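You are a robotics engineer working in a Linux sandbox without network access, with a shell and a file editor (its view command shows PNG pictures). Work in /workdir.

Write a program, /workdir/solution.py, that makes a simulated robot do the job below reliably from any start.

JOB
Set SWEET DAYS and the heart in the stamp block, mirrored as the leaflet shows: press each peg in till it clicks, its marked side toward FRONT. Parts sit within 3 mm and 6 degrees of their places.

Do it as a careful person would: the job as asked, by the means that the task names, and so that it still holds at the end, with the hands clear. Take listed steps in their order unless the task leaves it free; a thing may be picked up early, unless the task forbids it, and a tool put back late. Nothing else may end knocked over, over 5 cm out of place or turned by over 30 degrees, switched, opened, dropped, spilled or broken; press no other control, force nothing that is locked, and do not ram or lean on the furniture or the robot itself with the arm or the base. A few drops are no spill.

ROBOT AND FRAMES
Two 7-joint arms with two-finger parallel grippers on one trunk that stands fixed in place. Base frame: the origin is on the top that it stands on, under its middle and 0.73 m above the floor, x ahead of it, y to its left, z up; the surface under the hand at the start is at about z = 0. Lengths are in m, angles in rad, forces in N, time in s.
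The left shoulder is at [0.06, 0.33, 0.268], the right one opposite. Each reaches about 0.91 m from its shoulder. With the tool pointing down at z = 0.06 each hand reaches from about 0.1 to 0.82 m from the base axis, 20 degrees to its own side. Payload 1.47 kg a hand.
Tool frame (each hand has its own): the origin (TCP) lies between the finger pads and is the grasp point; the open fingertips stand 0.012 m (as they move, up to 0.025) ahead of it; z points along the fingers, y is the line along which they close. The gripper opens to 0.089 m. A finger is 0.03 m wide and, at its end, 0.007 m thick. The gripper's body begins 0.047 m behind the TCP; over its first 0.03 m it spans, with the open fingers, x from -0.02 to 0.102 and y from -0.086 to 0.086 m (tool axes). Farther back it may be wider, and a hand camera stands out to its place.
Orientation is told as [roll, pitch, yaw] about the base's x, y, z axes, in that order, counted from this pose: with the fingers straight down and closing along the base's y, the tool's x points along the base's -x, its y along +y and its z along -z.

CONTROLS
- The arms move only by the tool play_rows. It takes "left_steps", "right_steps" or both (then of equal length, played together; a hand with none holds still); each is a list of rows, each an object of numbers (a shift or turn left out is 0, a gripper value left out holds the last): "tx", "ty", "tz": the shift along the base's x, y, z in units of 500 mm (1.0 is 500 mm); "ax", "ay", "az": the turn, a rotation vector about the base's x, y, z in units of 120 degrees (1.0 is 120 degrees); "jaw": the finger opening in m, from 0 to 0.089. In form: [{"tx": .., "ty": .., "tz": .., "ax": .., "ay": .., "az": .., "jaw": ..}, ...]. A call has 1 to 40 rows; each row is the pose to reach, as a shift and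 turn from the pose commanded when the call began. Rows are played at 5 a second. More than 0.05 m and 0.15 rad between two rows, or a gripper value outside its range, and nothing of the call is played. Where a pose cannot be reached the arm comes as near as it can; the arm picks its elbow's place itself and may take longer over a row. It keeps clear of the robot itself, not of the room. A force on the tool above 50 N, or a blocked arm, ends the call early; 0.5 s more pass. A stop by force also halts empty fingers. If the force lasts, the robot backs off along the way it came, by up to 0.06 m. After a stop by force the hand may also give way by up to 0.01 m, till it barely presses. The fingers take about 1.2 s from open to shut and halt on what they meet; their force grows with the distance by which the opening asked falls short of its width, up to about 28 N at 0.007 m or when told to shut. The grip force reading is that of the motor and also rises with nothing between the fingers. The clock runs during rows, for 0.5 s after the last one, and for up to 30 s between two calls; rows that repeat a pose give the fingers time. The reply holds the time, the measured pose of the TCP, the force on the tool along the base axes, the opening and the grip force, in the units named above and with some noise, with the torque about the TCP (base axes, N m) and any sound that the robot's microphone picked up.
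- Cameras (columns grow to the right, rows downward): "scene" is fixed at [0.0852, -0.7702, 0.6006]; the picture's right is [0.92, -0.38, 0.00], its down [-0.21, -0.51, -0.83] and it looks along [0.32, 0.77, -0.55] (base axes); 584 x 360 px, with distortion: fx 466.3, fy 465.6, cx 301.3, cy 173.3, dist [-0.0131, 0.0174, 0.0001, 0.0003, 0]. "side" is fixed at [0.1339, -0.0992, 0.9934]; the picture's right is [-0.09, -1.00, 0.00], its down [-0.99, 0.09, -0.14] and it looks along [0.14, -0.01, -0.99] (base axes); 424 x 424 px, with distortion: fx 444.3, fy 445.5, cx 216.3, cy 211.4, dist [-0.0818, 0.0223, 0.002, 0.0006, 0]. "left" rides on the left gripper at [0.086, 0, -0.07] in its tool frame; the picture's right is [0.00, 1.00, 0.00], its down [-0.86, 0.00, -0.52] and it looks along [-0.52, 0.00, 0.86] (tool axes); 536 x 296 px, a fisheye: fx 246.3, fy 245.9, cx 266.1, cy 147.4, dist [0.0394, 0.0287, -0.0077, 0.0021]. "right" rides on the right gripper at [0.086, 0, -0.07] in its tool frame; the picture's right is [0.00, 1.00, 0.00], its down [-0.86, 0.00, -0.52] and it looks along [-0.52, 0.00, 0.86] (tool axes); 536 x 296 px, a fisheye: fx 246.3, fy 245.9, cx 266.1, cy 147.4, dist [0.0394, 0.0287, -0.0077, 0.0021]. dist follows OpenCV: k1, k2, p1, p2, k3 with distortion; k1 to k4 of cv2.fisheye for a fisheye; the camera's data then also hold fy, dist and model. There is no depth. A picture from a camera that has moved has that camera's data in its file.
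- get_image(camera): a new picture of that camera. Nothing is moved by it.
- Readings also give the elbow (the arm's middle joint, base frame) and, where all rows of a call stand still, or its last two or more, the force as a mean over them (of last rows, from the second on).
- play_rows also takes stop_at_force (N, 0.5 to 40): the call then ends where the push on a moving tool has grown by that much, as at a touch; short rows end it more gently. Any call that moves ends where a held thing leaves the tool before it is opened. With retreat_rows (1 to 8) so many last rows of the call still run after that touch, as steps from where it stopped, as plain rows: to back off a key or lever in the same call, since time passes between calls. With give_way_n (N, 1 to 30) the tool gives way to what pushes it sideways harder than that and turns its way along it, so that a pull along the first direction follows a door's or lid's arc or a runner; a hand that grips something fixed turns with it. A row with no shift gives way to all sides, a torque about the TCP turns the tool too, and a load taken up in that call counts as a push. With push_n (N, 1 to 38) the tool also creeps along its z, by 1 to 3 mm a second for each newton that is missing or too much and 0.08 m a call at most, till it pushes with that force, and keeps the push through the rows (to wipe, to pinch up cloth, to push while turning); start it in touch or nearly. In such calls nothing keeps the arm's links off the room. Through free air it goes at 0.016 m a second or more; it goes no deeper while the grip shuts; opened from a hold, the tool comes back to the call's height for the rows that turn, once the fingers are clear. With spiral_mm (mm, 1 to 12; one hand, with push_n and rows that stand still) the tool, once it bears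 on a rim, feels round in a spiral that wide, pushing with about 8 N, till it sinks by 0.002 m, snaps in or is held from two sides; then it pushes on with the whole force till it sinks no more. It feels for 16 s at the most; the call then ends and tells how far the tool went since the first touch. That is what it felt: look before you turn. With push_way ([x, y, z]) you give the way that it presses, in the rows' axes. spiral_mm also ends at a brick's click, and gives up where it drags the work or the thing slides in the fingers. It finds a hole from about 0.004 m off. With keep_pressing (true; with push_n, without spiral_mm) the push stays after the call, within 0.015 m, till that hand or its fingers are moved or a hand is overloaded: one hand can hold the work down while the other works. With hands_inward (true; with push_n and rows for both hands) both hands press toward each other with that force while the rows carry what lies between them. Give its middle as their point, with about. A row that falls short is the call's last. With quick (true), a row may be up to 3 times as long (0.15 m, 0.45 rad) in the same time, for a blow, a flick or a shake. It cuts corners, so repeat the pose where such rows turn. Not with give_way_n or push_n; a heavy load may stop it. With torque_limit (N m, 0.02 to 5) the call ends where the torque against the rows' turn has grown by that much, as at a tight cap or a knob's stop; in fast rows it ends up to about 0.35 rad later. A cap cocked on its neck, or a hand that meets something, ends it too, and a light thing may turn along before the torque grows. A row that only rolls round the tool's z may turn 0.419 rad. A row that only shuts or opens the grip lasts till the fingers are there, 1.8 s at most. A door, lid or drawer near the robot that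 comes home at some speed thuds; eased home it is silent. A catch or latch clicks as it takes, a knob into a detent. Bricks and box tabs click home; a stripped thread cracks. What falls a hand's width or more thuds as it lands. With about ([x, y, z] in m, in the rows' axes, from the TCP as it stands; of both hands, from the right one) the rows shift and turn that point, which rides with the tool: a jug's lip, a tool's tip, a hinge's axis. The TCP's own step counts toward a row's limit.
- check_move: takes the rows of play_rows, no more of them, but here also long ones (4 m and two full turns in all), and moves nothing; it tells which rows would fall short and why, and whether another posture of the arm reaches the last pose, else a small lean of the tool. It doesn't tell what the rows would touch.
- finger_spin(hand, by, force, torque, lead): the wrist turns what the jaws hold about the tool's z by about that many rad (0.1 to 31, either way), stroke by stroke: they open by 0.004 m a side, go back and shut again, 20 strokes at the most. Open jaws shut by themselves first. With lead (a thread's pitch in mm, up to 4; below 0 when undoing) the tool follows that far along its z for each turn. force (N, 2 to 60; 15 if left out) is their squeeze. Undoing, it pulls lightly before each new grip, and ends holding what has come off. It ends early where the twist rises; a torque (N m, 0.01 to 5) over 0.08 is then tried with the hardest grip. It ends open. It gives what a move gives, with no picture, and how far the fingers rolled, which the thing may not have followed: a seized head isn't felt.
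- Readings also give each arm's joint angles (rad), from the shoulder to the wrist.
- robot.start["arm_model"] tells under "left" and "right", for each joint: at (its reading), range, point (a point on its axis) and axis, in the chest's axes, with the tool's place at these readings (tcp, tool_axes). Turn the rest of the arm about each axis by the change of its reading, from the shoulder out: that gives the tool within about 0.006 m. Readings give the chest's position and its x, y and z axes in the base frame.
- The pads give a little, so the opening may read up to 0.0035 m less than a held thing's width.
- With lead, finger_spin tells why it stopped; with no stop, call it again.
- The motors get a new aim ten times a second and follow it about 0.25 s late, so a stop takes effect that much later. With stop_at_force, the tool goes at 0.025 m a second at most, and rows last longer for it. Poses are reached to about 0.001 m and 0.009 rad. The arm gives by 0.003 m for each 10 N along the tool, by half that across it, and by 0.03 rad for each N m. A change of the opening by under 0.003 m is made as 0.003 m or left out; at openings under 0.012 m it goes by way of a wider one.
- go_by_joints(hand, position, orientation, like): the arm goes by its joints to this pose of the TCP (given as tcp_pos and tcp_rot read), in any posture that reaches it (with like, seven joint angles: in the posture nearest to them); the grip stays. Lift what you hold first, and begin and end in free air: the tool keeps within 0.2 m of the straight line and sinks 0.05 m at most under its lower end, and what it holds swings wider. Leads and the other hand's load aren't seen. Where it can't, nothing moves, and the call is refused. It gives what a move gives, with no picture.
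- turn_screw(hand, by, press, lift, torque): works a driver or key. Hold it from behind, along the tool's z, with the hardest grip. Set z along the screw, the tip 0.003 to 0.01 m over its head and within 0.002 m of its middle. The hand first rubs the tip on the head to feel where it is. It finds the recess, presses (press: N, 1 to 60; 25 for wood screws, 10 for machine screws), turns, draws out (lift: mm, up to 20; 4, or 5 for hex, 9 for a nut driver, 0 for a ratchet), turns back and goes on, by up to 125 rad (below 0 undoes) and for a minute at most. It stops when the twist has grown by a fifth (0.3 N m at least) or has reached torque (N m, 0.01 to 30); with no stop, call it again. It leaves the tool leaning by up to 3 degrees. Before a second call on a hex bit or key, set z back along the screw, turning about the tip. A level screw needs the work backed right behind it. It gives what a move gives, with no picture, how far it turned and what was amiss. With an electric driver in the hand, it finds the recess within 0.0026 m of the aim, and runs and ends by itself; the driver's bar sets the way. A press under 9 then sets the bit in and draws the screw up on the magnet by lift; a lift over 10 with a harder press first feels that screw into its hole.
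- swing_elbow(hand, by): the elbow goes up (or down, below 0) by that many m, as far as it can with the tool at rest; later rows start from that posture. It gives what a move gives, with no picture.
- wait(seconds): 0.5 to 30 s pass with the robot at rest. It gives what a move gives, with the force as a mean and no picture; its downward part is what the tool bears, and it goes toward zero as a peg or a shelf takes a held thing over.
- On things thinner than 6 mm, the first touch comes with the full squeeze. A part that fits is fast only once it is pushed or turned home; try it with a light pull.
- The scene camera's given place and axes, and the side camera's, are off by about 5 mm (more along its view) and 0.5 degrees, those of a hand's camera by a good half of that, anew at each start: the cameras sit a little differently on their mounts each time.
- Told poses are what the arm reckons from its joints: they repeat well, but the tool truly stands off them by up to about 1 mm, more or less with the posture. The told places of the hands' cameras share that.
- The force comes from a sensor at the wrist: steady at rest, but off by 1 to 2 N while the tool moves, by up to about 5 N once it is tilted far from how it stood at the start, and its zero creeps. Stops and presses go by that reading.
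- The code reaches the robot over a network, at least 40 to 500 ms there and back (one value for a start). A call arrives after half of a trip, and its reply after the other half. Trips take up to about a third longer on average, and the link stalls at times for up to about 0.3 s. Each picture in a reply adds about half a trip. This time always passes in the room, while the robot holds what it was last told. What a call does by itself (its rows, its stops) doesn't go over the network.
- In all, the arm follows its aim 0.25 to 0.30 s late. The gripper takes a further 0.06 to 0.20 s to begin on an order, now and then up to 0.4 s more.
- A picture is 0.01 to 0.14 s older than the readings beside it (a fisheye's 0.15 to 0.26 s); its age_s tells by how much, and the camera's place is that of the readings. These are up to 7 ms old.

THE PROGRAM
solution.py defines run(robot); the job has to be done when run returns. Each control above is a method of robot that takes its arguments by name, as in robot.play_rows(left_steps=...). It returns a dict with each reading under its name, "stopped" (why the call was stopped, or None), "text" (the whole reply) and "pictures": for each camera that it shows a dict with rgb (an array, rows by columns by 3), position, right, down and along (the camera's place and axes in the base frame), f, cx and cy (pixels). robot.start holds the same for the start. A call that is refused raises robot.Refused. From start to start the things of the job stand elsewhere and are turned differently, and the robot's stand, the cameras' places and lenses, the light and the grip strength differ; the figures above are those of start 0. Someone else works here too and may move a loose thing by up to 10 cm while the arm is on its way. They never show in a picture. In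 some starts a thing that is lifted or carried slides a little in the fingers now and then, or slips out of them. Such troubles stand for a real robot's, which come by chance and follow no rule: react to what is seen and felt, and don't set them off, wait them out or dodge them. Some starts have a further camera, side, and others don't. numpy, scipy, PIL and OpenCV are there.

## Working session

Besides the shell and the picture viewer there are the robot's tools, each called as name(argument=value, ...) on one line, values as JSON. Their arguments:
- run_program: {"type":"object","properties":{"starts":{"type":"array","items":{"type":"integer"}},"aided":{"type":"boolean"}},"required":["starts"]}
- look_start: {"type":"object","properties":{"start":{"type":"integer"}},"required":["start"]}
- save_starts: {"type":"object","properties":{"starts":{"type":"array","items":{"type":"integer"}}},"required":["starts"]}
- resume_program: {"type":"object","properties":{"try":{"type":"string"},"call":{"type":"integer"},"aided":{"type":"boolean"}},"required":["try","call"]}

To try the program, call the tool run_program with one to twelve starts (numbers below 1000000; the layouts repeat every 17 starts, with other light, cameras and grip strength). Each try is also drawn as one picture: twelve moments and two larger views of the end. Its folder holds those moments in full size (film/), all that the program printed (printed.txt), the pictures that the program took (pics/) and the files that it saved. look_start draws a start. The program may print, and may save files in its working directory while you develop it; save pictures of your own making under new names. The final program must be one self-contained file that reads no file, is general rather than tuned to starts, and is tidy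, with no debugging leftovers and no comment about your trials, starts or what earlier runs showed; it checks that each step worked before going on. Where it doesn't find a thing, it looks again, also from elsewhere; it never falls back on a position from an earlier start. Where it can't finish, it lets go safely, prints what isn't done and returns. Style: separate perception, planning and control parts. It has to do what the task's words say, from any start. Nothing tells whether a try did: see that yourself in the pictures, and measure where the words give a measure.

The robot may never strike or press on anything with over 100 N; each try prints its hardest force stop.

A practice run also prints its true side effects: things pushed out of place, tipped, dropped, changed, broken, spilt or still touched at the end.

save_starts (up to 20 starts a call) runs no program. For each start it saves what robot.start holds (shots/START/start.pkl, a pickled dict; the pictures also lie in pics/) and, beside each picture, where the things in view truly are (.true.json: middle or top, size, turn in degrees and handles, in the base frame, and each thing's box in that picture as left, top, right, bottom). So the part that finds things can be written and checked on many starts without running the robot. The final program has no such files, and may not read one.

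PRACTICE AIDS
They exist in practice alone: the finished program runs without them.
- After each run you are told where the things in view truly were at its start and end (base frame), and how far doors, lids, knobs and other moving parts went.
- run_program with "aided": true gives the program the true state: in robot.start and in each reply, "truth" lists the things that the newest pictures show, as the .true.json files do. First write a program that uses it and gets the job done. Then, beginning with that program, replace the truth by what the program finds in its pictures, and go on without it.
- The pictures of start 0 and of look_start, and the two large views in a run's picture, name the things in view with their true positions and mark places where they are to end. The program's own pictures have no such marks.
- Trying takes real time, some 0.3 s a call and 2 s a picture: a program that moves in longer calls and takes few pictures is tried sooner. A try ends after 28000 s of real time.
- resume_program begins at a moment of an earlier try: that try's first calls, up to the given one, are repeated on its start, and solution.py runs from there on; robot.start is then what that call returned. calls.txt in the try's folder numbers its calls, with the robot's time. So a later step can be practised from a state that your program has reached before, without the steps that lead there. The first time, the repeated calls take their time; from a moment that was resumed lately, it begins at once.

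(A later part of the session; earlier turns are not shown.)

```bash
cd /workdir; wc -l src/*.py; cat src/p1_head.py src/p2_view.py
```

```text
  117 src/p1_head.py
  185 src/p2_view.py
  141 src/p3_pegs.py
  133 src/p4_read.py
  228 src/p5_plan.py
  110 src/p6_control.py
  161 src/p7_job.py
 1075 total
"""Set the letter pegs of the SWEET DAYS stamp in their block.

The file has four parts: what is known about the kit and the hands, perception,
planning and control. Lengths are in m, angles in rad, poses in the base frame.
"""
from dataclasses import dataclass, field, replace
from functools import lru_cache
from itertools import product

import cv2
import numpy as np
from scipy.optimize import least_squares
from scipy.spatial.transform import Rotation

MM = 1e-3
UP = np.array([0.0, 0.0, 1.0])

# --------------------------------------------------------------------------
# The kit and the hands
# --------------------------------------------------------------------------
# Block frame: x away from FRONT, y to the left as seen from FRONT, z up from
# the top face. Peg frame: x away from the marked side, z toward the letter.
# Rectangles are (x from, x to, y from, y to).

MAT_Z = 18 * MM
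BLOCK_Z = 47 * MM
SOCKET_DEPTH = 9 * MM
SOCKET_HALF = 9.7 * MM
PLATE = np.array([-49.7, 49.7, -63.7, 63.7]) * MM
FRONT_STRIP = np.array([-48, -36, -55, 55]) * MM
BLOCK_BASE = np.array([-55, 55, -69, 69]) * MM
FENCE = np.array([-63, 63, -77, 77]) * MM
FENCE_HEIGHT = 10 * MM
BOARD = np.array([-140, 180, -380, 380]) * MM
PEG_HALF = np.array([9, 9, 13.5]) * MM

# The leaflet's steps: the far row, then the front row, each from right to left.
LETTERS = ["S", "W", "E", "E", "T", "D", "A", "Y", "S", "heart"]
SOCKETS = np.array([(x, 23 * k, 0) for x in (24, -24) for k in range(-2, 3)]) * MM

# Each peg's colour as an angle of hue, and its letter in mm as strokes or as an outline.
HUES = {"S": -25, "W": 176, "E": 48, "T": -92, "D": -144, "A": 30, "Y": 109, "heart": -7}
STROKES = {
    "S": [[(3, 4.6), (0.4, 5.4), (-2.2, 4.7), (-2.9, 2.8), (-1.5, 0.8), (1.5, -1.1), (2.7, -3.1),
           (1.8, -5.1), (-0.8, -5.6), (-3.2, -4.6)]],
    "W": [[(-6, 6.7), (-2.7, -6), (0, 5.5), (2.7, -6), (6, 6.7)]],
    "E": [[(3, 5.5), (-3, 5.5), (-3, -5.5), (3, -5.5)], [(-3, 0), (2.8, 0)]],
    "T": [[(-5, 5.5), (5, 5.5)], [(0, 5.5), (0, -6.7)]],
    "D": [[(-5.2, 5.4), (0.3, 5.4), (3.7, 3.6), (5, 0), (3.7, -3.6), (0.3, -5.4), (-5.2, -5.4), (-5.2, 5.4)]],
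    "A": [[(-5.8, -6.7), (0, 6), (5.8, -6.7)], [(-4, -2.8), (4, -2.8)]],
    "Y": [[(-5.2, 6.7), (0, 0), (5.2, 6.7)], [(0, 0), (0, -6.7)]],
    "heart": [(0, -6.3), (5.7, -0.3), (6.9, 2.4), (5.8, 5.2), (3.3, 6.1), (1.2, 5.4), (0, 3.6),
              (-1.2, 5.4), (-3.3, 6.1), (-5.8, 5.2), (-6.9, 2.4), (-5.7, -0.3)],
}

FINGERTIP = 25 * MM
FINGER_HALF = 16 * MM


# --------------------------------------------------------------------------
# Geometry
# --------------------------------------------------------------------------

@dataclass
class Pose:
    """A place and the axes (as columns) of a frame."""
    p: np.ndarray
    axes: np.ndarray

    def to_world(self, points):
        return np.asarray(points) @ self.axes.T + self.p

    def to_local(self, points):
        return (np.asarray(points) - self.p) @ self.axes

    def __matmul__(self, other):
        return Pose(self.to_world(other.p), self.axes @ other.axes)

    def inverse(self):
        return Pose(-self.p @ self.axes, self.axes.T)

    def shifted(self, by):
        return Pose(self.p + by, self.axes)

    def at_height(self, z):
        return Pose(np.array([self.p[0], self.p[1], z]), self.axes)


def turn(axes, angles):
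    """The rotation matrix for turns about the named fixed axes, in order."""
    return Rotation.from_euler(axes, angles).as_matrix()


def bearing(vector):
    return np.arctan2(vector[1], vector[0])


def wrap(angle):
    return (angle + np.pi) % (2 * np.pi) - np.pi


def flat_pose(x, y, z, yaw):
    return Pose(np.array([x, y, z]), turn("z", yaw))


def box_corners(low, high):
    return np.array(list(product(*zip(low, high))), float)


def inside(rectangle, points, margin=0.0):
    x, y = points[..., 0], points[..., 1]
    return ((x > rectangle[0] - margin) & (x < rectangle[1] + margin)
            & (y > rectangle[2] - margin) & (y < rectangle[3] + margin))


def socket_rectangle(index):
    return np.repeat(SOCKETS[index, :2], 2) + SOCKET_HALF * np.array([-1, 1, -1, 1])


# --------------------------------------------------------------------------
# Perception: pictures
# --------------------------------------------------------------------------

class View:
    """A fisheye picture of a hand camera, with where it was taken from."""

    def __init__(self, picture, tool, opening, mount, white):
        self.rgb = np.asarray(picture["rgb"], np.float32)
        self.white = white
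        self.told = Pose(np.asarray(picture["position"], float),
                         np.array([picture[k] for k in ("right", "down", "along")], float).T)
        self.focal = np.array([picture["f"], picture["fy"]])
        self.centre = np.array([picture["cx"], picture["cy"]])
        self.dist = np.asarray(picture["dist"], float)
        self.tool = tool
        self.set_mount(mount)
        self.hidden = self.rgb.max(axis=2) < 0
        for side in (-1, 1):
            for low, high in (((-17, -1, -14), (17, 14, 27)), ((-16, 2, -60), (16, 26, 2)),
                              ((-10, 10, -60), (10, 55, -12))):
                finger = box_corners(low, high) * MM + [0, opening / 2, 0]
                self.hide(tool.to_world(finger * [1, side, 1]))

    def set_mount(self, mount):
        """Correct the told place of the camera by a shift and a turn in its own axes."""
        self.camera = self.told @ Pose(mount[:3], Rotation.from_rotvec(mount[3:]).as_matrix())

    def project(self, points):
        local = self.camera.to_local(points)
        radius = np.hypot(local[..., 0], local[..., 1]) + 1e-12
        angle = np.arctan2(radius, local[..., 2])
        bent = angle * np.polyval([*self.dist[::-1], 1.0], angle ** 2)
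        return local[..., :2] * (bent / radius)[..., None] * self.focal + self.centre

    def outline(self, corners):
        """The pixels that a convex body covers."""
        mask = np.zeros(self.rgb.shape[:2], np.uint8)
        between = (corners[:, None] + corners[None]).reshape(-1, 3) / 2
        cv2.fillConvexPoly(mask, cv2.convexHull(self.project(between).round().astype(np.int32)), 1)
        return mask > 0

    def hide(self, corners):
        self.hidden |= self.outline(corners)

    def shows(self, points):
        return sample(1 - self.hidden.astype(np.float32), self.project(points), outside=0) > 0.5

    def patch(self, points, image=None):
        return sample(self.rgb if image is None else image, self.project(points))


def sample(image, pixels, outside=None):
    """Interpolate an image at an array of (column, row) places."""
    count = pixels[..., 0].size
    places = np.zeros((-(-count // 1024) * 1024, 2), np.float32)
    places[:count] = pixels.reshape(-1, 2)
    border = cv2.BORDER_REPLICATE if outside is None else cv2.BORDER_CONSTANT
    values = cv2.remap(image, places.reshape(-1, 1024, 2), None, cv2.INTER_LINEAR,
                       borderMode=border, borderValue=outside or 0)
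    values = values.reshape(len(places), -1)[:count]
    return values.reshape(pixels.shape[:-1] + image.shape[2:])


def plane_grid(rectangle, step, z=0.0):
    """Points on a level rectangle; rows run along x and columns along y."""
    x, y = (np.arange(rectangle[k], rectangle[k + 1] + step / 2, step) for k in (0, 2))
    return np.stack(np.broadcast_arrays(x[:, None], y[None], z), axis=-1)


def blur(image, sigma):
    return cv2.GaussianBlur(image, (0, 0), sigma)


# --------------------------------------------------------------------------
# Perception: the block
# --------------------------------------------------------------------------

def find_block(view):
    """The best match of the block's top in a picture, as (pose, match in 0..1)."""
    step = 2 * MM
    grid = plane_grid((0.0, 0.8, -0.6, 0.6), step, BLOCK_Z)
    seen = view.shows(grid)
    light = np.log(view.patch(grid).mean(axis=2) + 10)
    light = blur(np.where(seen, light, np.median(light[seen])).astype(np.float32), 1.0)
    window = plane_grid((-0.084, 0.084, -0.084, 0.084), step)
    best = (None, 0.0)
    for yaw in np.radians(np.arange(0, 360, 4)):
        local = flat_pose(0, 0, 0, yaw).to_local(window)
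        pattern = np.where(inside(PLATE, local), 1.0, 0.2)
        for dark in [FRONT_STRIP] + [socket_rectangle(k) for k in range(len(SOCKETS))]:
            pattern[inside(dark, local)] = -0.3
        match = cv2.matchTemplate(light, blur(pattern.astype(np.float32), 1.0), cv2.TM_CCOEFF_NORMED)
        row, column = np.unravel_index(match.argmax(), match.shape)
        if match[row, column] > best[1]:
            middle = grid[row + len(window) // 2, column + len(window) // 2]
            best = (flat_pose(*middle, yaw), float(match[row, column]))
    return best


def block_edges(camera, empty):
    """Points where the white top borders on something darker, and the way to the dark.

    camera is in the block's frame. Rims are left out where their wall is in view."""
    points, ways = [], []
    shapes = [(FRONT_STRIP, -1, False), (PLATE, 1, True)]
    shapes += [(socket_rectangle(k), -1, True) for k in empty]
    for rectangle, outward, has_wall in shapes:
        for k, bound in enumerate(rectangle):
            across, along = k // 2, 1 - k // 2
            way = np.eye(3)[across] * outward * (1 if k % 2 else -1)
            if has_wall and (camera[across] - bound) * way[across] > -4 * MM:
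                continue
            start, end = rectangle[2 * along:2 * along + 2]
            for place in np.arange(start + 3 * MM, end - 2.5 * MM, 3 * MM):
                points.append(np.eye(3)[across] * bound + np.eye(3)[along] * place)
                ways.append(way)
    return np.array(points), np.array(ways)


def measure_edges(view, block, empty, reach):
    """Find the block's edges within reach of where they are expected.

    Gives the model's points, the pixels found for them, the edges' normals in the picture
    and the number of points that were in view."""
    points, ways = block_edges(block.to_local(view.camera.p), empty)
    offsets = np.linspace(-reach, reach, 41)
    probes = block.to_world(points[:, None] + offsets[:, None] * ways[:, None])
    light = blur(view.rgb.mean(axis=2), 0.6)
    profile = view.patch(probes, light)
    fall = cv2.GaussianBlur(-np.gradient(profile, axis=1), (9, 1), 1.5)
    peak = fall.argmax(axis=1)
    rows = np.arange(len(points))
    in_view = view.shows(probes).all(axis=1)
    good = (in_view & (peak > 1) & (peak < len(offsets) - 2)
            & (profile[:, :20].max(axis=1) > 1.25 * profile[:, 21:].min(axis=1)))
    weight = np.maximum(fall - 0.6 * fall[rows, peak][:, None], 0) + 1e-9
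    found = block.to_world(points + ways * (weight @ offsets / weight.sum(axis=1))[:, None])
    pixels = view.project(found)
    along = view.project(found + np.cross(UP, ways) @ block.axes.T * MM) - pixels
    normals = along[:, ::-1] * [1, -1] / np.linalg.norm(along, axis=1, keepdims=True)
    darker = view.project(found + ways @ block.axes.T * MM) - pixels
    normals *= np.sign((normals * darker).sum(axis=1, keepdims=True))
    return points[good], pixels[good], normals[good], in_view.sum()


def fit_block(views, block, empty, mount, mount_is_free):
    """Refine the block's pose, and if asked the camera's mount, on the block's edges.

    Gives (pose, mount, the share of the edge points in view that agree with them)."""
    spread = np.r_[3 * MM, 3 * MM, 0.03, 0.5, 2 * MM, 2 * MM, 4 * MM, [0.004] * 3]
    first = np.r_[block.p[:2], bearing(block.axes[:, 0]), 0.0, mount]
    change = np.zeros(10 if mount_is_free else 4)

    def unpack(change):
        values = first + spread * np.pad(change, (0, len(first) - len(change)))
        for view in views:
            view.set_mount(values[4:])
        return flat_pose(values[0], values[1], BLOCK_Z, values[2]), values[3], values[4:]

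    def misses(change):
        pose, glow, _ = unpack(change)
        return np.concatenate([((view.project(pose.to_world(points)) - pixels) * normals).sum(axis=1)
                               for view, (points, pixels, normals, _) in zip(views, edges)]) + glow

    def cost(change):
        miss = misses(change) / scale
        return np.r_[scale * np.sign(miss) * np.sqrt(np.log1p(miss ** 2)), 0.5 * change]

    for reach in (7, 5, 3, 2, 1.6) if mount_is_free else (3, 2, 1.6):
        edges = [measure_edges(view, unpack(change)[0], empty, reach * MM) for view in views]
        scale = 0.3 * reach
        change = least_squares(cost, change, max_nfev=20).x
    agree = (np.abs(misses(change)) < 0.8).sum() / max(sum(edge[3] for edge in edges), 40)
    pose, _, mount = unpack(change)
    return pose, mount, agree


def white_of(view, block):
    """The colour that the block's white top has in this camera."""
    middle = plane_grid(np.array([-10, 10, -60, 60]) * MM, 2 * MM)
    white = np.median(view.patch(block.to_world(middle)), axis=(0, 1)) + 1
    return white / white.mean()
```

```bash
cd /workdir; cat src/p3_pegs.py src/p4_read.py
```

```text
# --------------------------------------------------------------------------
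# Perception: where the loose pegs are
# --------------------------------------------------------------------------

PEG_CORNERS = box_corners(-PEG_HALF, PEG_HALF)
FACE_NORMALS = np.vstack([np.eye(3), -np.eye(3)])
ON_FACE = PEG_CORNERS @ FACE_NORMALS.T > 0
PEG_EDGES = np.array([(a, b) for a in range(8) for b in range(a) if (ON_FACE[a] & ON_FACE[b]).sum() == 2])
EDGE_FACES = ON_FACE[PEG_EDGES[:, 0]] & ON_FACE[PEG_EDGES[:, 1]]
FACE_CORNERS = np.array([np.flatnonzero(corners) for corners in ON_FACE.T])
ON_ITS_SIDE = turn("y", np.pi / 2)


def block_bodies(block, filled):
    """The fence, the block and the pegs set in it, each as the corners of a box."""
    floor = MAT_Z - BLOCK_Z
    boxes = [box_corners([*FENCE[::2], floor], [*FENCE[1::2], floor + FENCE_HEIGHT]),
             box_corners([*BLOCK_BASE[::2], floor], [*BLOCK_BASE[1::2], 0])]
    boxes += [1.1 * PEG_CORNERS + seat(k).p for k in filled]
    return [block.to_world(box) for box in boxes]


def seat(index):
    """The pose of a peg that is home in its socket, in the block's frame."""
    return Pose(SOCKETS[index] + UP * (PEG_HALF[2] - SOCKET_DEPTH), np.eye(3))


class MatView:
    """A view with what stands out from the mat worked out."""

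    def __init__(self, view, block, filled):
        self.view = view
        covered = view.hidden.copy()
        for body in block_bodies(block, filled):
            covered |= view.outline(body)
        on_board = np.zeros(covered.shape, np.uint8)
        ground = plane_grid(BOARD + np.array([1, -1, 1, -1]) * 10 * MM, 10 * MM, MAT_Z - BLOCK_Z)
        rim = np.vstack([ground[0], ground[:, -1], ground[-1, ::-1], ground[::-1, 0]])
        cv2.fillPoly(on_board, [view.project(block.to_world(rim)).round().astype(np.int32)], 1)
        self.on_mat = (on_board > 0) & ~covered
        self.known = (~covered).astype(np.float32)

        peg_size = 2 * PEG_HALF[0] * view.focal[0] / (view.camera.p[2] - MAT_Z)
        smooth = blur(view.rgb, 0.7)
        weight = self.on_mat[..., None] * np.ones(3, np.float32) + 1e-6
        filled_in = blur(smooth * weight, 0.5 * peg_size) / blur(weight, 0.5 * peg_size)
        plain = np.where(self.on_mat[..., None], smooth, filled_in).astype(np.uint8)
        ratio = (smooth + 8) / (cv2.medianBlur(plain, int(1.6 * peg_size) * 2 + 1) + np.float32(8))
        self.tone = np.log(ratio)

        light = ratio.mean(axis=2)
        tint = np.linalg.norm(ratio - light[..., None], axis=2) / np.sqrt(light)
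        contrast = np.hypot(tint / 0.18, np.where(light > 1, (light - 1) / 0.45, (1 - light) / 0.65)) * self.known
        level = np.maximum(1, 0.45 * cv2.dilate(contrast, np.ones((5, 5))))
        solid = cv2.morphologyEx(np.tanh((contrast / level) ** 2 - 1).astype(np.float32), cv2.MORPH_CLOSE,
                                 cv2.getStructuringElement(cv2.MORPH_ELLIPSE, (int(peg_size / 4) * 2 + 1,) * 2))
        self.stands_out = solid * self.known

    def shows_well(self, pose):
        """Whether a peg there would be seen from above and hardly hidden."""
        ray = pose.p - self.view.camera.p
        known = sample(self.known, self.view.project(pose.to_world(PEG_CORNERS)), outside=0)
        return np.linalg.norm(ray[:2]) < -1.3 * ray[2] and known.mean() > 0.7


def find_shapes(mat_view, block):
    """The poses of the peg-shaped things that lie in plain view on the board."""
    view, step = mat_view.view, 2 * MM
    grid = block.to_world(plane_grid(BOARD, step, MAT_Z - BLOCK_Z + 12 * MM))
    pixels = view.project(grid)
    rays = grid - view.camera.p
    steep = np.linalg.norm(rays[..., :2], axis=2) < -1.6 * rays[..., 2]
    left = np.maximum(mat_view.stands_out, 0) * mat_view.on_mat
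    shapes = []
    for _ in range(24):
        blobs = blur(sample(left, pixels, outside=0), 6 * MM / step) * steep
        if blobs.max() < 0.3:
            break
        spot = grid[np.unravel_index(blobs.argmax(), blobs.shape)]
        score, pose = max((fit_shape(mat_view, spot, lying) for lying in (False, True)), key=lambda fit: fit[0])
        left[view.outline(spot + 0.7 * PEG_CORNERS)] = 0
        if score > 0.3 and all(np.linalg.norm(pose.p - other.p) > 16 * MM for other in shapes):
            shapes.append(pose)
            left[view.outline(pose.to_world(1.3 * PEG_CORNERS))] = 0
    return [pose for pose in shapes if mat_view.shows_well(pose)]


def resting_poses(places, lying):
    """Middles and axes of pegs that rest on the mat, from rows of (x, y, yaw)."""
    height = MAT_Z + PEG_HALF[0 if lying else 2]
    middles = np.column_stack([places[:, :2], np.full(len(places), height)])
    axes = Rotation.from_rotvec(places[:, 2:] * UP).as_matrix()
    return middles, axes @ ON_ITS_SIDE if lying else axes


def shape_score(mat_view, middles, axes, gap):
    """How well each pose explains the picture: a peg's faces stand out, and its edges show."""
    view = mat_view.view
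    corners = view.project(middles[:, None] + PEG_CORNERS @ axes.transpose(0, 2, 1))
    eye = np.einsum("ni,nij->nj", view.camera.p - middles, axes)
    facing = eye @ FACE_NORMALS.T > np.tile(PEG_HALF, 2)

    quads = corners[:, FACE_CORNERS]
    u, v = (a.ravel() for a in np.meshgrid(*[np.linspace(0.125, 0.875, 4)] * 2))
    inner = np.column_stack([(1 - u) * (1 - v), (1 - u) * v, u * (1 - v), u * v]) @ quads
    first, second = quads[:, :, 3] - quads[:, :, 0], quads[:, :, 2] - quads[:, :, 1]
    area = 0.5 * np.abs(first[..., 0] * second[..., 1] - first[..., 1] * second[..., 0]) * facing
    covered = (sample(mat_view.stands_out, inner, outside=0).mean(axis=2) * area).sum(axis=1)

    starts = corners[:, PEG_EDGES[:, 0]]
    spans = corners[:, PEG_EDGES[:, 1]] - starts
    length = np.linalg.norm(spans, axis=2) + 1e-9
    across = (gap * spans[..., ::-1] * [1, -1] / length[..., None])[:, :, None]
    along = starts[:, :, None] + np.linspace(0.12, 0.88, 5)[:, None] * spans[:, :, None]
    step = np.linalg.norm(sample(mat_view.tone, along + across) - sample(mat_view.tone, along - across), axis=3)
    shown = (np.tanh(step / 0.6) - 0.35) * sample(mat_view.known, along, outside=0)
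    edges = (shown.mean(axis=2) * length * (facing @ EDGE_FACES.T)).sum(axis=1)

    size = 2 * PEG_HALF[0] * view.focal[0] / np.linalg.norm(eye, axis=1).mean()
    return covered / (5 * size ** 2) + edges / (6 * size)


def fit_shape(mat_view, spot, lying):
    """The best pose near a spot for a standing or a lying peg, as (score, pose)."""
    def best_of(places, gap, count):
        middles, axes = resting_poses(places, lying)
        scores = shape_score(mat_view, middles, axes, gap)
        order = np.argsort(-scores)[:count]
        return places[order], scores[order]

    shifts = np.arange(-7.5, 8, 2.5) * MM
    yaws = np.radians(np.arange(0, 180 if lying else 90, 15))
    places, _ = best_of(np.array(list(product(spot[0] + shifts, spot[1] + shifts, yaws))), 2.2, 12)
    steps = np.array(list(product((-1, 0, 1), repeat=3))) * [1.3 * MM, 1.3 * MM, np.radians(7)]
    for scale, gap, count in ((1, 1.6, 6), (1, 1.3, 3), (0.5, 1.1, 2), (0.5, 1.1, 1), (0.25, 1.1, 1), (0.12, 1.1, 1)):
        nearby = np.unique((places[:, None] + scale * steps).reshape(-1, 3).round(7), axis=0)
        places, scores = best_of(nearby, gap, count)
    middles, axes = resting_poses(places, lying)
    return scores[0], Pose(middles[0], axes[0])


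# --------------------------------------------------------------------------
# Perception: which peg it is, and how it is turned
# --------------------------------------------------------------------------

KINDS = list(HUES)
PEG_SYMMETRIES = [turn("xz", [flip * np.pi, k * np.pi / 2]) for flip in range(2) for k in range(4)]
INK_STEP = 0.5 * MM


@dataclass(eq=False)
class Peg:
    """A loose peg. fit tells, for each letter, how far it falls short of the best one."""
    pose: Pose
    fit: dict
    is_sure: bool

    @property
    def letter(self):
        return max(self.fit, key=self.fit.get)

    @property
    def stands(self):
        return self.pose.axes[2, 2] > 0.5

    @property
    def lies(self):
        return abs(self.pose.axes[2, 2]) < 0.5


@lru_cache(maxsize=None)
def ink(letter, is_mark):
    """The readable letter as a picture of a 16 mm square, ten pixels to the millimetre."""
    scale = 0.8 if is_mark else 1.0
    image = np.zeros((160, 160), np.float32)

    def pixels(points):
        return (80 + 10 * scale * np.array(points) * [1, -1]).round().astype(np.int32)

    if letter == "heart" and is_mark:
        return cv2.circle(image, (80, 80), 33, 1, -1)
    if letter == "heart":
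        return cv2.fillPoly(image, [pixels(STROKES[letter])], 1)
    cv2.polylines(image, [pixels(line) for line in STROKES[letter]], False, 1, round(26 * scale))
    top, foot = pixels([(0, 6.7), (0, -6.7)])[:, 1]
    image[:top] = image[foot:] = 0
    return image


def facing(view, pose, normal):
    """The cosine between a face's normal, in the peg's frame, and the way to the camera."""
    eye = pose.to_local(view.camera.p) - normal * PEG_HALF
    return max(eye @ normal / np.linalg.norm(eye), 0.0)


def ink_match(view, pose, light, middle, right, up, is_mark):
    """How well the square of a face about middle matches each letter, from -1 to 1."""
    offsets = np.arange(-16, 17) * INK_STEP
    patch = view.patch(pose.to_world(middle + offsets[:, None] * right - offsets[:, None, None] * up), light)
    centre, *ends = view.project(pose.to_world(middle + np.array([0 * up, right, up]) * INK_STEP))
    spread = np.minimum(0.9 / np.linalg.norm(ends - centre, axis=1), 8)
    matches = []
    for letter in KINDS:
        pattern = cv2.resize(ink(letter, is_mark), (32, 32), interpolation=cv2.INTER_AREA)
        pattern = cv2.GaussianBlur(pattern, (0, 0), sigmaX=spread[0], sigmaY=spread[1])[2:-2, 2:-2]
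        is_light = is_mark and letter != "E"
        channel = np.ascontiguousarray(patch[..., int(is_light)])
        matches.append(cv2.matchTemplate(channel, pattern if is_light else -pattern, cv2.TM_CCOEFF_NORMED).max())
    return np.array(matches)


def side_patches(view, pose, heights, image):
    """For each long face in view: how squarely it is seen, and its values at some heights."""
    across = np.linspace(-6, 6, 7) * MM
    for normal in FACE_NORMALS[[0, 1, 3, 4]]:
        points = normal * PEG_HALF + across[:, None] * np.cross(UP, normal) + heights[:, None, None] * UP
        if facing(view, pose, normal) > 0.15:
            yield facing(view, pose, normal), view.patch(pose.to_world(points), image)


def colour_match(view, pose):
    """How well the hue of the long faces suits each letter: 0 at best, -1 at worst."""
    tone = np.zeros(3)
    for weight, patch in side_patches(view, pose, np.linspace(-9, 9, 10) * MM, view.rgb):
        tone += weight * np.log(np.median(patch, axis=(0, 1)) / view.white + 8)
    chroma = np.array([[2, -1, -1] / np.sqrt(6), [0, 1, -1] / np.sqrt(2)]) @ tone
    doubt = np.radians(8) + 0.04 / (np.linalg.norm(chroma) + 1e-6)
    off = wrap(bearing(chroma) - np.radians(list(HUES.values()))) / doubt
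    return -off ** 2 / (off ** 2 + 6)


def read_peg(view, shape):
    """Tell the letter of a fitted shape, and which of its faces are the letter and the mark."""
    x, y, z = np.eye(3)
    light = np.log(np.stack([view.rgb.mean(axis=2), view.rgb.min(axis=2)], axis=2) + 10)
    top = plane_grid(np.array([-7, 7, -7, 7]) * MM, MM, PEG_HALF[2])
    poses = [Pose(shape.p, shape.axes @ symmetry) for symmetry in PEG_SYMMETRIES]
    scores = np.zeros((len(poses), len(KINDS)))
    for row, pose in zip(scores, poses):
        weight = np.clip(3 * (facing(view, pose, z) - 0.15), 0, 1)
        if weight > 0:
            contrast = view.patch(pose.to_world(top), light)[..., 0].std()
            match = ink_match(view, pose, light, z * PEG_HALF, y, x, False)
            row += weight * (2 * (match - 0.55) + 3 * np.clip(contrast - 0.2, -0.12, 0.12))
        weight = np.clip(5 * (facing(view, pose, -x) - 0.15), 0, 1)
        if weight > 0:
            match = ink_match(view, pose, light, -x * PEG_HALF + 3.3 * MM * z, -y, z, True)
            row += weight * np.maximum(2 * (match - 0.5), -0.05)
        for weight, patch in side_patches(view, pose, np.array([12.2, -12.2]) * MM, light[..., 1].copy()):
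            row += 0.3 * weight * np.tanh(3 * (np.median(patch[0]) - np.median(patch[1])))
    scores += 0.8 * colour_match(view, shape)

    way, kind = np.unravel_index(scores.argmax(), scores.shape)
    scores -= scores.max()
    peg = Peg(poses[way], dict(zip(KINDS, scores.max(axis=0))), False)
    rivals = np.ones(scores.shape, bool)
    if peg.stands:
        rivals[way, kind] = False
    else:
        rivals[[pose.axes[:, 2] @ peg.pose.axes[:, 2] > 0 for pose in poses]] = False
    peg.margin = -scores[rivals].max()
    peg.is_sure = scores[rivals].max() < (-0.25 if peg.stands else -0.4)
    return peg


def update_pegs(remembered, view, block, filled):
    """The loose pegs in a picture, and those remembered at places that it doesn't show."""
    mat_view = MatView(view, block, filled)
    seen = [read_peg(view, shape) for shape in find_shapes(mat_view, block)]
    unseen = [old for old in remembered if not mat_view.shows_well(old.pose)
              and all(np.linalg.norm(old.pose.p - new.pose.p) > 17 * MM for new in seen)]
    return seen, unseen
```

```bash
cd /workdir; cat src/p5_plan.py src/p6_control.py
```

```text
# --------------------------------------------------------------------------
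# Planning
# --------------------------------------------------------------------------
# A tool pose is told by its heading, the way from the fingers to the camera,
# and its tilt, which raises the camera. The fingers always close level.

LOOK_Z = 100 * MM
TRAVEL_Z = 125 * MM
GRIP_DEPTH = 13 * MM
MOST_TWIST = 2.65
GRIPPER_BODY = np.array([[(-22, -72, -75), (22, 72, -14)], [(-37, -55, -150), (37, 55, -75)],
                         [(20, -30, -110), (97, 30, -62)], [(20, -30, -110), (110, 30, -80)],
                         [(-56, -17, -118), (-33, 17, -81)], [(-50, -50, -260), (50, 50, -150)]]) * MM


def tool_pose(p, heading, tilt=0.0):
    return Pose(np.asarray(p, float), turn("yz", [-tilt, heading]) * [1, -1, -1])


def heading_of(tool):
    return bearing(tool.axes[:, 1]) + np.pi / 2


def tilt_of(tool):
    return np.arctan2(tool.axes[2, 0], -tool.axes[2, 2])


def twist(shoulder, tool):
    """How far the wrist is rolled from the middle of its range."""
    return wrap(heading_of(tool) - bearing(tool.p - shoulder))


def stretch(shoulder, point):
    return np.linalg.norm((point - shoulder)[:2])


def interpolate(shoulder, waypoints, step, angle_step):
    """Evenly spaced poses after the first waypoint; the wrist never rolls through its stop."""
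    values = [np.r_[pose.p, bearing(pose.p - shoulder) + twist(shoulder, pose), tilt_of(pose)] for pose in waypoints]
    poses = []
    for start, end in zip(values, values[1:]):
        count = max(np.linalg.norm((end - start)[:3]) / step, np.linalg.norm((end - start)[3:]) / angle_step)
        count = max(int(np.ceil(count - 0.1)), end is values[-1])
        poses += [tool_pose(v[:3], *v[3:]) for v in np.linspace(start, end, count + 1)[1:]]
    return poses


def route(start, goal):
    """Waypoints that go up, across with the fingers pointing down, and down again."""
    high = [pose.at_height(max(pose.p[2], TRAVEL_Z)) for pose in (start, goal)]
    upright = [tool_pose(pose.p, heading_of(pose)) for pose in high]
    return [high[0], *upright, high[1], goal]


class Surroundings:
    """What the hand has to keep clear of."""

    def __init__(self, block, filled, loose_pegs):
        self.block = block
        bodies = block_bodies(block, filled) + [peg.pose.to_world(PEG_CORNERS) for peg in loose_pegs]
        self.points = np.vstack([self.lattice(corners) for corners in bodies])

    @staticmethod
    def lattice(corners):
        sides = corners[[4, 2, 1]] - corners[0]
        shares = [np.linspace(0, 1, int(np.linalg.norm(side) / (10 * MM)) + 2) for side in sides]
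        return corners[0] + np.stack(np.meshgrid(*shares), axis=-1).reshape(-1, 3) @ sides

    def clearance(self, tool, opening):
        """The least room between the hand and anything but the mat under its fingers.

        Beyond the board's edges the ground is taken to rise, since other things lie there and the
        leaflet leans behind it."""
        finger = np.array([(-FINGER_HALF, opening / 2, -14 * MM), (FINGER_HALF, opening / 2 + 11 * MM, FINGERTIP)])
        boxes = np.array([finger, finger * [1, -1, 1], *GRIPPER_BODY])
        outside = (np.abs(tool.to_local(self.points)[:, None] - boxes.mean(axis=1))
                   - np.abs(boxes[:, 1] - boxes[:, 0]) / 2)
        to_things = (np.linalg.norm(np.maximum(outside, 0), axis=2) + np.minimum(outside.max(axis=2), 0)).min()

        corners = tool.to_world(np.vstack([box_corners(*box) for box in GRIPPER_BODY]))
        x, y, _ = self.block.to_local(corners).T
        beside = np.clip(2 * np.maximum(BOARD[0] - x, np.abs(y) - BOARD[3]), 0, 0.1)
        ground = MAT_Z + np.maximum(beside, 1.3 * (x - BOARD[1]))
        return min(to_things, (corners[:, 2] - ground).min())

    def free_spots(self):
        """Places on the mat where a peg can stand and be gripped from any side."""
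        spots = self.block.to_world(plane_grid(BOARD + np.array([1, -1, 1, -1]) * 55 * MM, 21 * MM)).reshape(-1, 3)
        return [spot for spot in spots if np.linalg.norm((self.points - spot)[:, :2], axis=1).min() > 45 * MM]


@dataclass
class Plan:
    """Where to grip a peg, and where the tool is when it lets go."""
    peg: Peg
    grasp: Pose
    release: Pose

    @property
    def grip(self):
        """The peg's pose in the tool's frame."""
        return self.grasp.inverse() @ self.peg.pose

    @property
    def width(self):
        return 2 * extent(self.peg.pose, self.grasp.axes[:, 1])


def extent(pose, direction):
    """How far a peg reaches from its middle in a direction."""
    return np.abs(direction @ pose.axes) @ PEG_HALF


def level_directions(pose):
    return [axis for axis in FACE_NORMALS @ pose.axes.T if abs(axis[2]) < 0.5]


def opening_for(peg, grasp):
    return 2 * extent(peg.pose, grasp.axes[:, 1]) + 13 * MM


def look_poses(shoulder, peg):
    """Views over the peg's four corners, each showing its top and two sides; the easiest first."""
    ahead = (peg.pose.p - shoulder) * [1, 1, 0]
    place = peg.pose.p + ahead * max(0.225 / np.linalg.norm(ahead) - 1, 0)
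    poses = [tool_pose(place, bearing(side) + np.pi / 4).at_height(LOOK_Z) for side in level_directions(peg.pose)]
    return sorted((pose for pose in poses if abs(twist(shoulder, pose)) < MOST_TWIST),
                  key=lambda pose: abs(twist(shoulder, pose)))


def grasp_from_above(peg, direction, offset, tilt=0.0):
    """The fingertips reach GRIP_DEPTH under the peg's top, offset from its middle along direction."""
    tool = tool_pose(np.zeros(3), bearing(direction), tilt)
    lowest = extent(peg.pose, UP) - GRIP_DEPTH + FINGER_HALF * abs(np.sin(tilt))
    return tool.shifted(peg.pose.p + offset * direction + lowest * UP - FINGERTIP * tool.axes[:, 2])


def grasp_for_tipping(peg, direction, tilt):
    """A leaning grasp that leaves the peg's far face free to be set on the mat."""
    tool = tool_pose(np.zeros(3), bearing(direction), tilt)
    corner = peg.pose.p - direction * (extent(peg.pose, direction) - 4.5 * MM)
    corner[2] = MAT_Z + 3 * MM + 2 * FINGER_HALF * abs(np.sin(tilt))
    return tool.shifted(corner - tool.to_world([-FINGER_HALF, 0, FINGERTIP]))


def put_down(grip, spot, heading, tilt):
    """The tool pose at which the held peg touches the mat at a spot."""
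    tool = tool_pose(np.zeros(3), heading, tilt)
    peg = tool @ grip
    return tool.shifted(np.r_[spot[:2], MAT_Z + extent(peg, UP)] - peg.p)


class Planner:
    """Plans for one arm to bring a peg toward the socket that is next."""

    def __init__(self, shoulder, block, socket, other_pegs):
        self.shoulder, self.block, self.socket = shoulder, block, socket
        self.room = Surroundings(block, range(socket), other_pegs)

    def twist(self, tool):
        return twist(self.shoulder, tool)

    def can_grip(self, peg, grasp, margin):
        return abs(self.twist(grasp)) < MOST_TWIST and self.room.clearance(grasp, opening_for(peg, grasp)) > margin

    def onward(self, peg):
        return self.setting(peg) if peg.stands else self.tipping(peg)

    def setting(self, peg):
        """Ways to take a standing peg straight to its socket.

        The fingers close on the marked side and its opposite, since the gaps within a row are too
        narrow for them, and are offset to miss the peg that was set before."""
        plans = []
        for sign in (1, -1):
            grasp = grasp_from_above(peg, sign * peg.pose.axes[:, 1], sign * 5 * MM)
            release = self.block @ seat(self.socket) @ peg.pose.inverse() @ grasp
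            if self.can_grip(peg, grasp, 1 * MM) and abs(self.twist(release)) < MOST_TWIST:
                plans.append(Plan(peg, grasp, release))
        return sorted(plans, key=lambda plan: max(abs(self.twist(plan.grasp)), abs(self.twist(plan.release))))

    def tipping(self, peg):
        """Ways to turn a peg by a quarter: from its side to its foot, or from its head to its side."""
        for direction in [peg.pose.axes[:, 2]] if peg.lies else level_directions(peg.pose):
            grasp = grasp_for_tipping(peg, direction, np.radians(-30))
            if self.can_grip(peg, grasp, 3 * MM):
                places = self.releases(grasp.inverse() @ peg.pose, grasp, np.radians(60),
                                       np.radians([-100, -80, -60, 60, 80, 100]), 0.34)
                yield from (Plan(peg, grasp, release) for release in places[:12:4])

    def shifting(self, peg):
        """Ways to move a peg, as it is, from an awkward place to one from which it can go on."""
        options = []
        for direction, offset, tilt in product(level_directions(peg.pose), (0, -9 * MM, 9 * MM), (0, -0.4, 0.4)):
            grasp = grasp_from_above(peg, direction, offset, tilt)
            if abs(self.twist(grasp)) < MOST_TWIST:
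                clearance = min(self.room.clearance(grasp, opening_for(peg, grasp)), 4 * MM)
                cramp = max(0.22 - stretch(self.shoulder, grasp.to_world([0, 0, -0.25])), 0)
                strain = 0.1 * (abs(offset) + cramp) + (2 * abs(tilt) + 0.2 * abs(self.twist(grasp))) * MM
                options.append((strain - clearance, grasp))
        for _, grasp in sorted(options, key=lambda option: option[0])[:6]:
            grip = grasp.inverse() @ peg.pose
            for release in self.releases(grip, grasp, tilt_of(grasp), np.radians(np.arange(-120, 121, 40)), 0.29):
                moved = replace(peg, pose=release @ grip)
                if np.linalg.norm(moved.pose.p - peg.pose.p) > 30 * MM and self.is_handy(moved):
                    yield Plan(peg, grasp, release)
                    break

    def is_handy(self, peg):
        """Whether a peg could be gripped for its next step with room to spare."""
        if peg.stands:
            return any(self.can_grip(peg, plan.grasp, 8 * MM) for plan in self.setting(peg))
        grasp = grasp_for_tipping(peg, peg.pose.axes[:, 2] if peg.lies else peg.pose.axes[:, 0], np.radians(-30))
        return abs(self.twist(grasp)) < 1.8 and self.can_grip(peg, grasp, 8 * MM)

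    def releases(self, grip, start, tilt, twists, least_stretch):
        """Tool poses that put the held peg down on a free spot, the near and roomy ones first."""
        options = []
        for spot, roll in product(self.room.free_spots(), twists):
            if least_stretch < stretch(self.shoulder, spot) < 0.52:
                release = put_down(grip, spot, bearing(spot - self.shoulder) + roll, tilt)
                clearance = self.room.clearance(release, 35 * MM)
                if clearance > 6 * MM and abs(release.to_world([0, 0, -0.25])[1]) < abs(self.shoulder[1]) + 0.1:
                    effort = np.linalg.norm(release.p - start.p) + 0.04 * abs(roll - self.twist(start))
                    options.append((effort - 10 * min(clearance, 18 * MM), release))
        return [release for _, release in sorted(options, key=lambda option: option[0])]


# --------------------------------------------------------------------------
# Control: one hand
# --------------------------------------------------------------------------

class Mishap(Exception):
    """A step didn't work, and may be tried anew."""


class Hand:
    """An arm with its gripper and its camera."""

    def __init__(self, robot, side):
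        self.robot, self.side = robot, side
        self.sign = 1 if side == "left" else -1
        self.shoulder = np.add(robot.start["arm_model"][side]["point"][0], robot.start["chest position"])
        self.mount, self.white = np.zeros(6), np.ones(3)
        self.block = None
        self.is_parked = False
        self.note(robot.start)

    def note(self, reply):
        self.pose = Pose(np.array(reply[f"{self.side}_tcp_pos"]),
                         turn("xyz", reply[f"{self.side}_tcp_rot"]) * [-1, 1, -1])
        self.opening = reply[f"{self.side}_width"]
        return reply

    def rows(self, poses, jaw=None):
        rows = []
        for pose in poses:
            shift = (pose.p - self.pose.p) / 0.5
            spin = Rotation.from_matrix(pose.axes @ self.pose.axes.T).as_rotvec() / np.radians(120)
            row = dict(zip(("tx", "ty", "tz", "ax", "ay", "az"), map(float, np.r_[shift, spin])))
            rows.append(row if jaw is None else {**row, "jaw": float(jaw)})
        return {f"{self.side}_steps": rows}

    def play(self, poses, jaw=None, **options):
        self.is_parked = False
        return self.note(self.robot.play_rows(**self.rows(poses, jaw), **options))

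    def first_in_reach(self, plans):
        """The first of the plans that the arm can follow from where it is; None if there is none."""
        for plan in plans:
            waypoints = [self.pose, *route(self.pose, plan.grasp), *route(plan.grasp, plan.release)]
            rows = self.rows(interpolate(self.shoulder, waypoints, 0.15, 0.6))
            if self.robot.check_move(**rows)["text"].startswith("every row is in reach"):
                return plan
        return None

    def move(self, waypoints, jaw=None):
        """Go through waypoints in free air."""
        poses = interpolate(self.shoulder, [self.pose, *waypoints], 0.03, 0.13)
        for first in range(0, len(poses), 22):
            part = poses[first:first + 22]
            reply = self.play(part, jaw)
            if reply["stopped"] or np.linalg.norm(self.pose.p - part[-1].p) > 8 * MM:
                raise Mishap(f"the {self.side} hand didn't arrive: {reply['stopped'] or 'out of reach'}")

    def travel(self, goal, jaw=None):
        self.move(route(self.pose, goal), jaw)

    def rise(self):
        self.move([self.pose.at_height(max(self.pose.p[2], TRAVEL_Z))])

    def feel_toward(self, goal, force):
        """Go slowly to a pose; tells whether something was touched on the way."""
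        poses = interpolate(self.shoulder, [self.pose, goal], 4 * MM, 0.05)
        return bool(self.play(poses, stop_at_force=force)["stopped"])

    def set_jaw(self, opening):
        self.play([self.pose], opening)

    def go_upright(self, place):
        """Go to a place high up, with the elbow raised and the wrist in the middle of its range."""
        self.move([self.pose.at_height(max(self.pose.p[2], 0.18))])
        swing = -self.sign * bearing(place - self.shoulder)
        self.is_parked = False
        reply = self.note(self.robot.go_by_joints(
            hand=self.side, position=list(map(float, place)), orientation=[0.0, 0.0, np.pi],
            like=[float(swing), -0.3, 0.0, 2.3, 0.0, 1.1, float(swing)]))
        if reply["stopped"]:
            raise Mishap(f"the {self.side} hand didn't arrive: {reply['stopped']}")

    def park(self):
        if not self.is_parked:
            self.go_upright(self.shoulder + [0.3, 0.07 * self.sign, 0.02])
            self.is_parked = True

    def look(self):
        self.note(self.robot.wait(seconds=0.5))
        picture = self.robot.get_image(camera=self.side)["pictures"][self.side]
        return View(picture, self.pose, self.opening, self.mount, self.white)

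    def holds(self, width):
        return abs(self.opening + 1 * MM - width) < 3 * MM

    def take(self, plan):
        """Grip the peg of a plan and lift it."""
        self.travel(plan.grasp.shifted(28 * MM * UP), opening_for(plan.peg, plan.grasp))
        if self.feel_toward(plan.grasp, 5):
            raise Mishap("the fingers met something on their way down")
        self.set_jaw(0)
        if not self.holds(plan.width):
            raise Mishap("the fingers didn't close on the peg")
        self.rise()

    def let_go(self, width):
        self.set_jaw(width + 12 * MM)
        self.rise()
```

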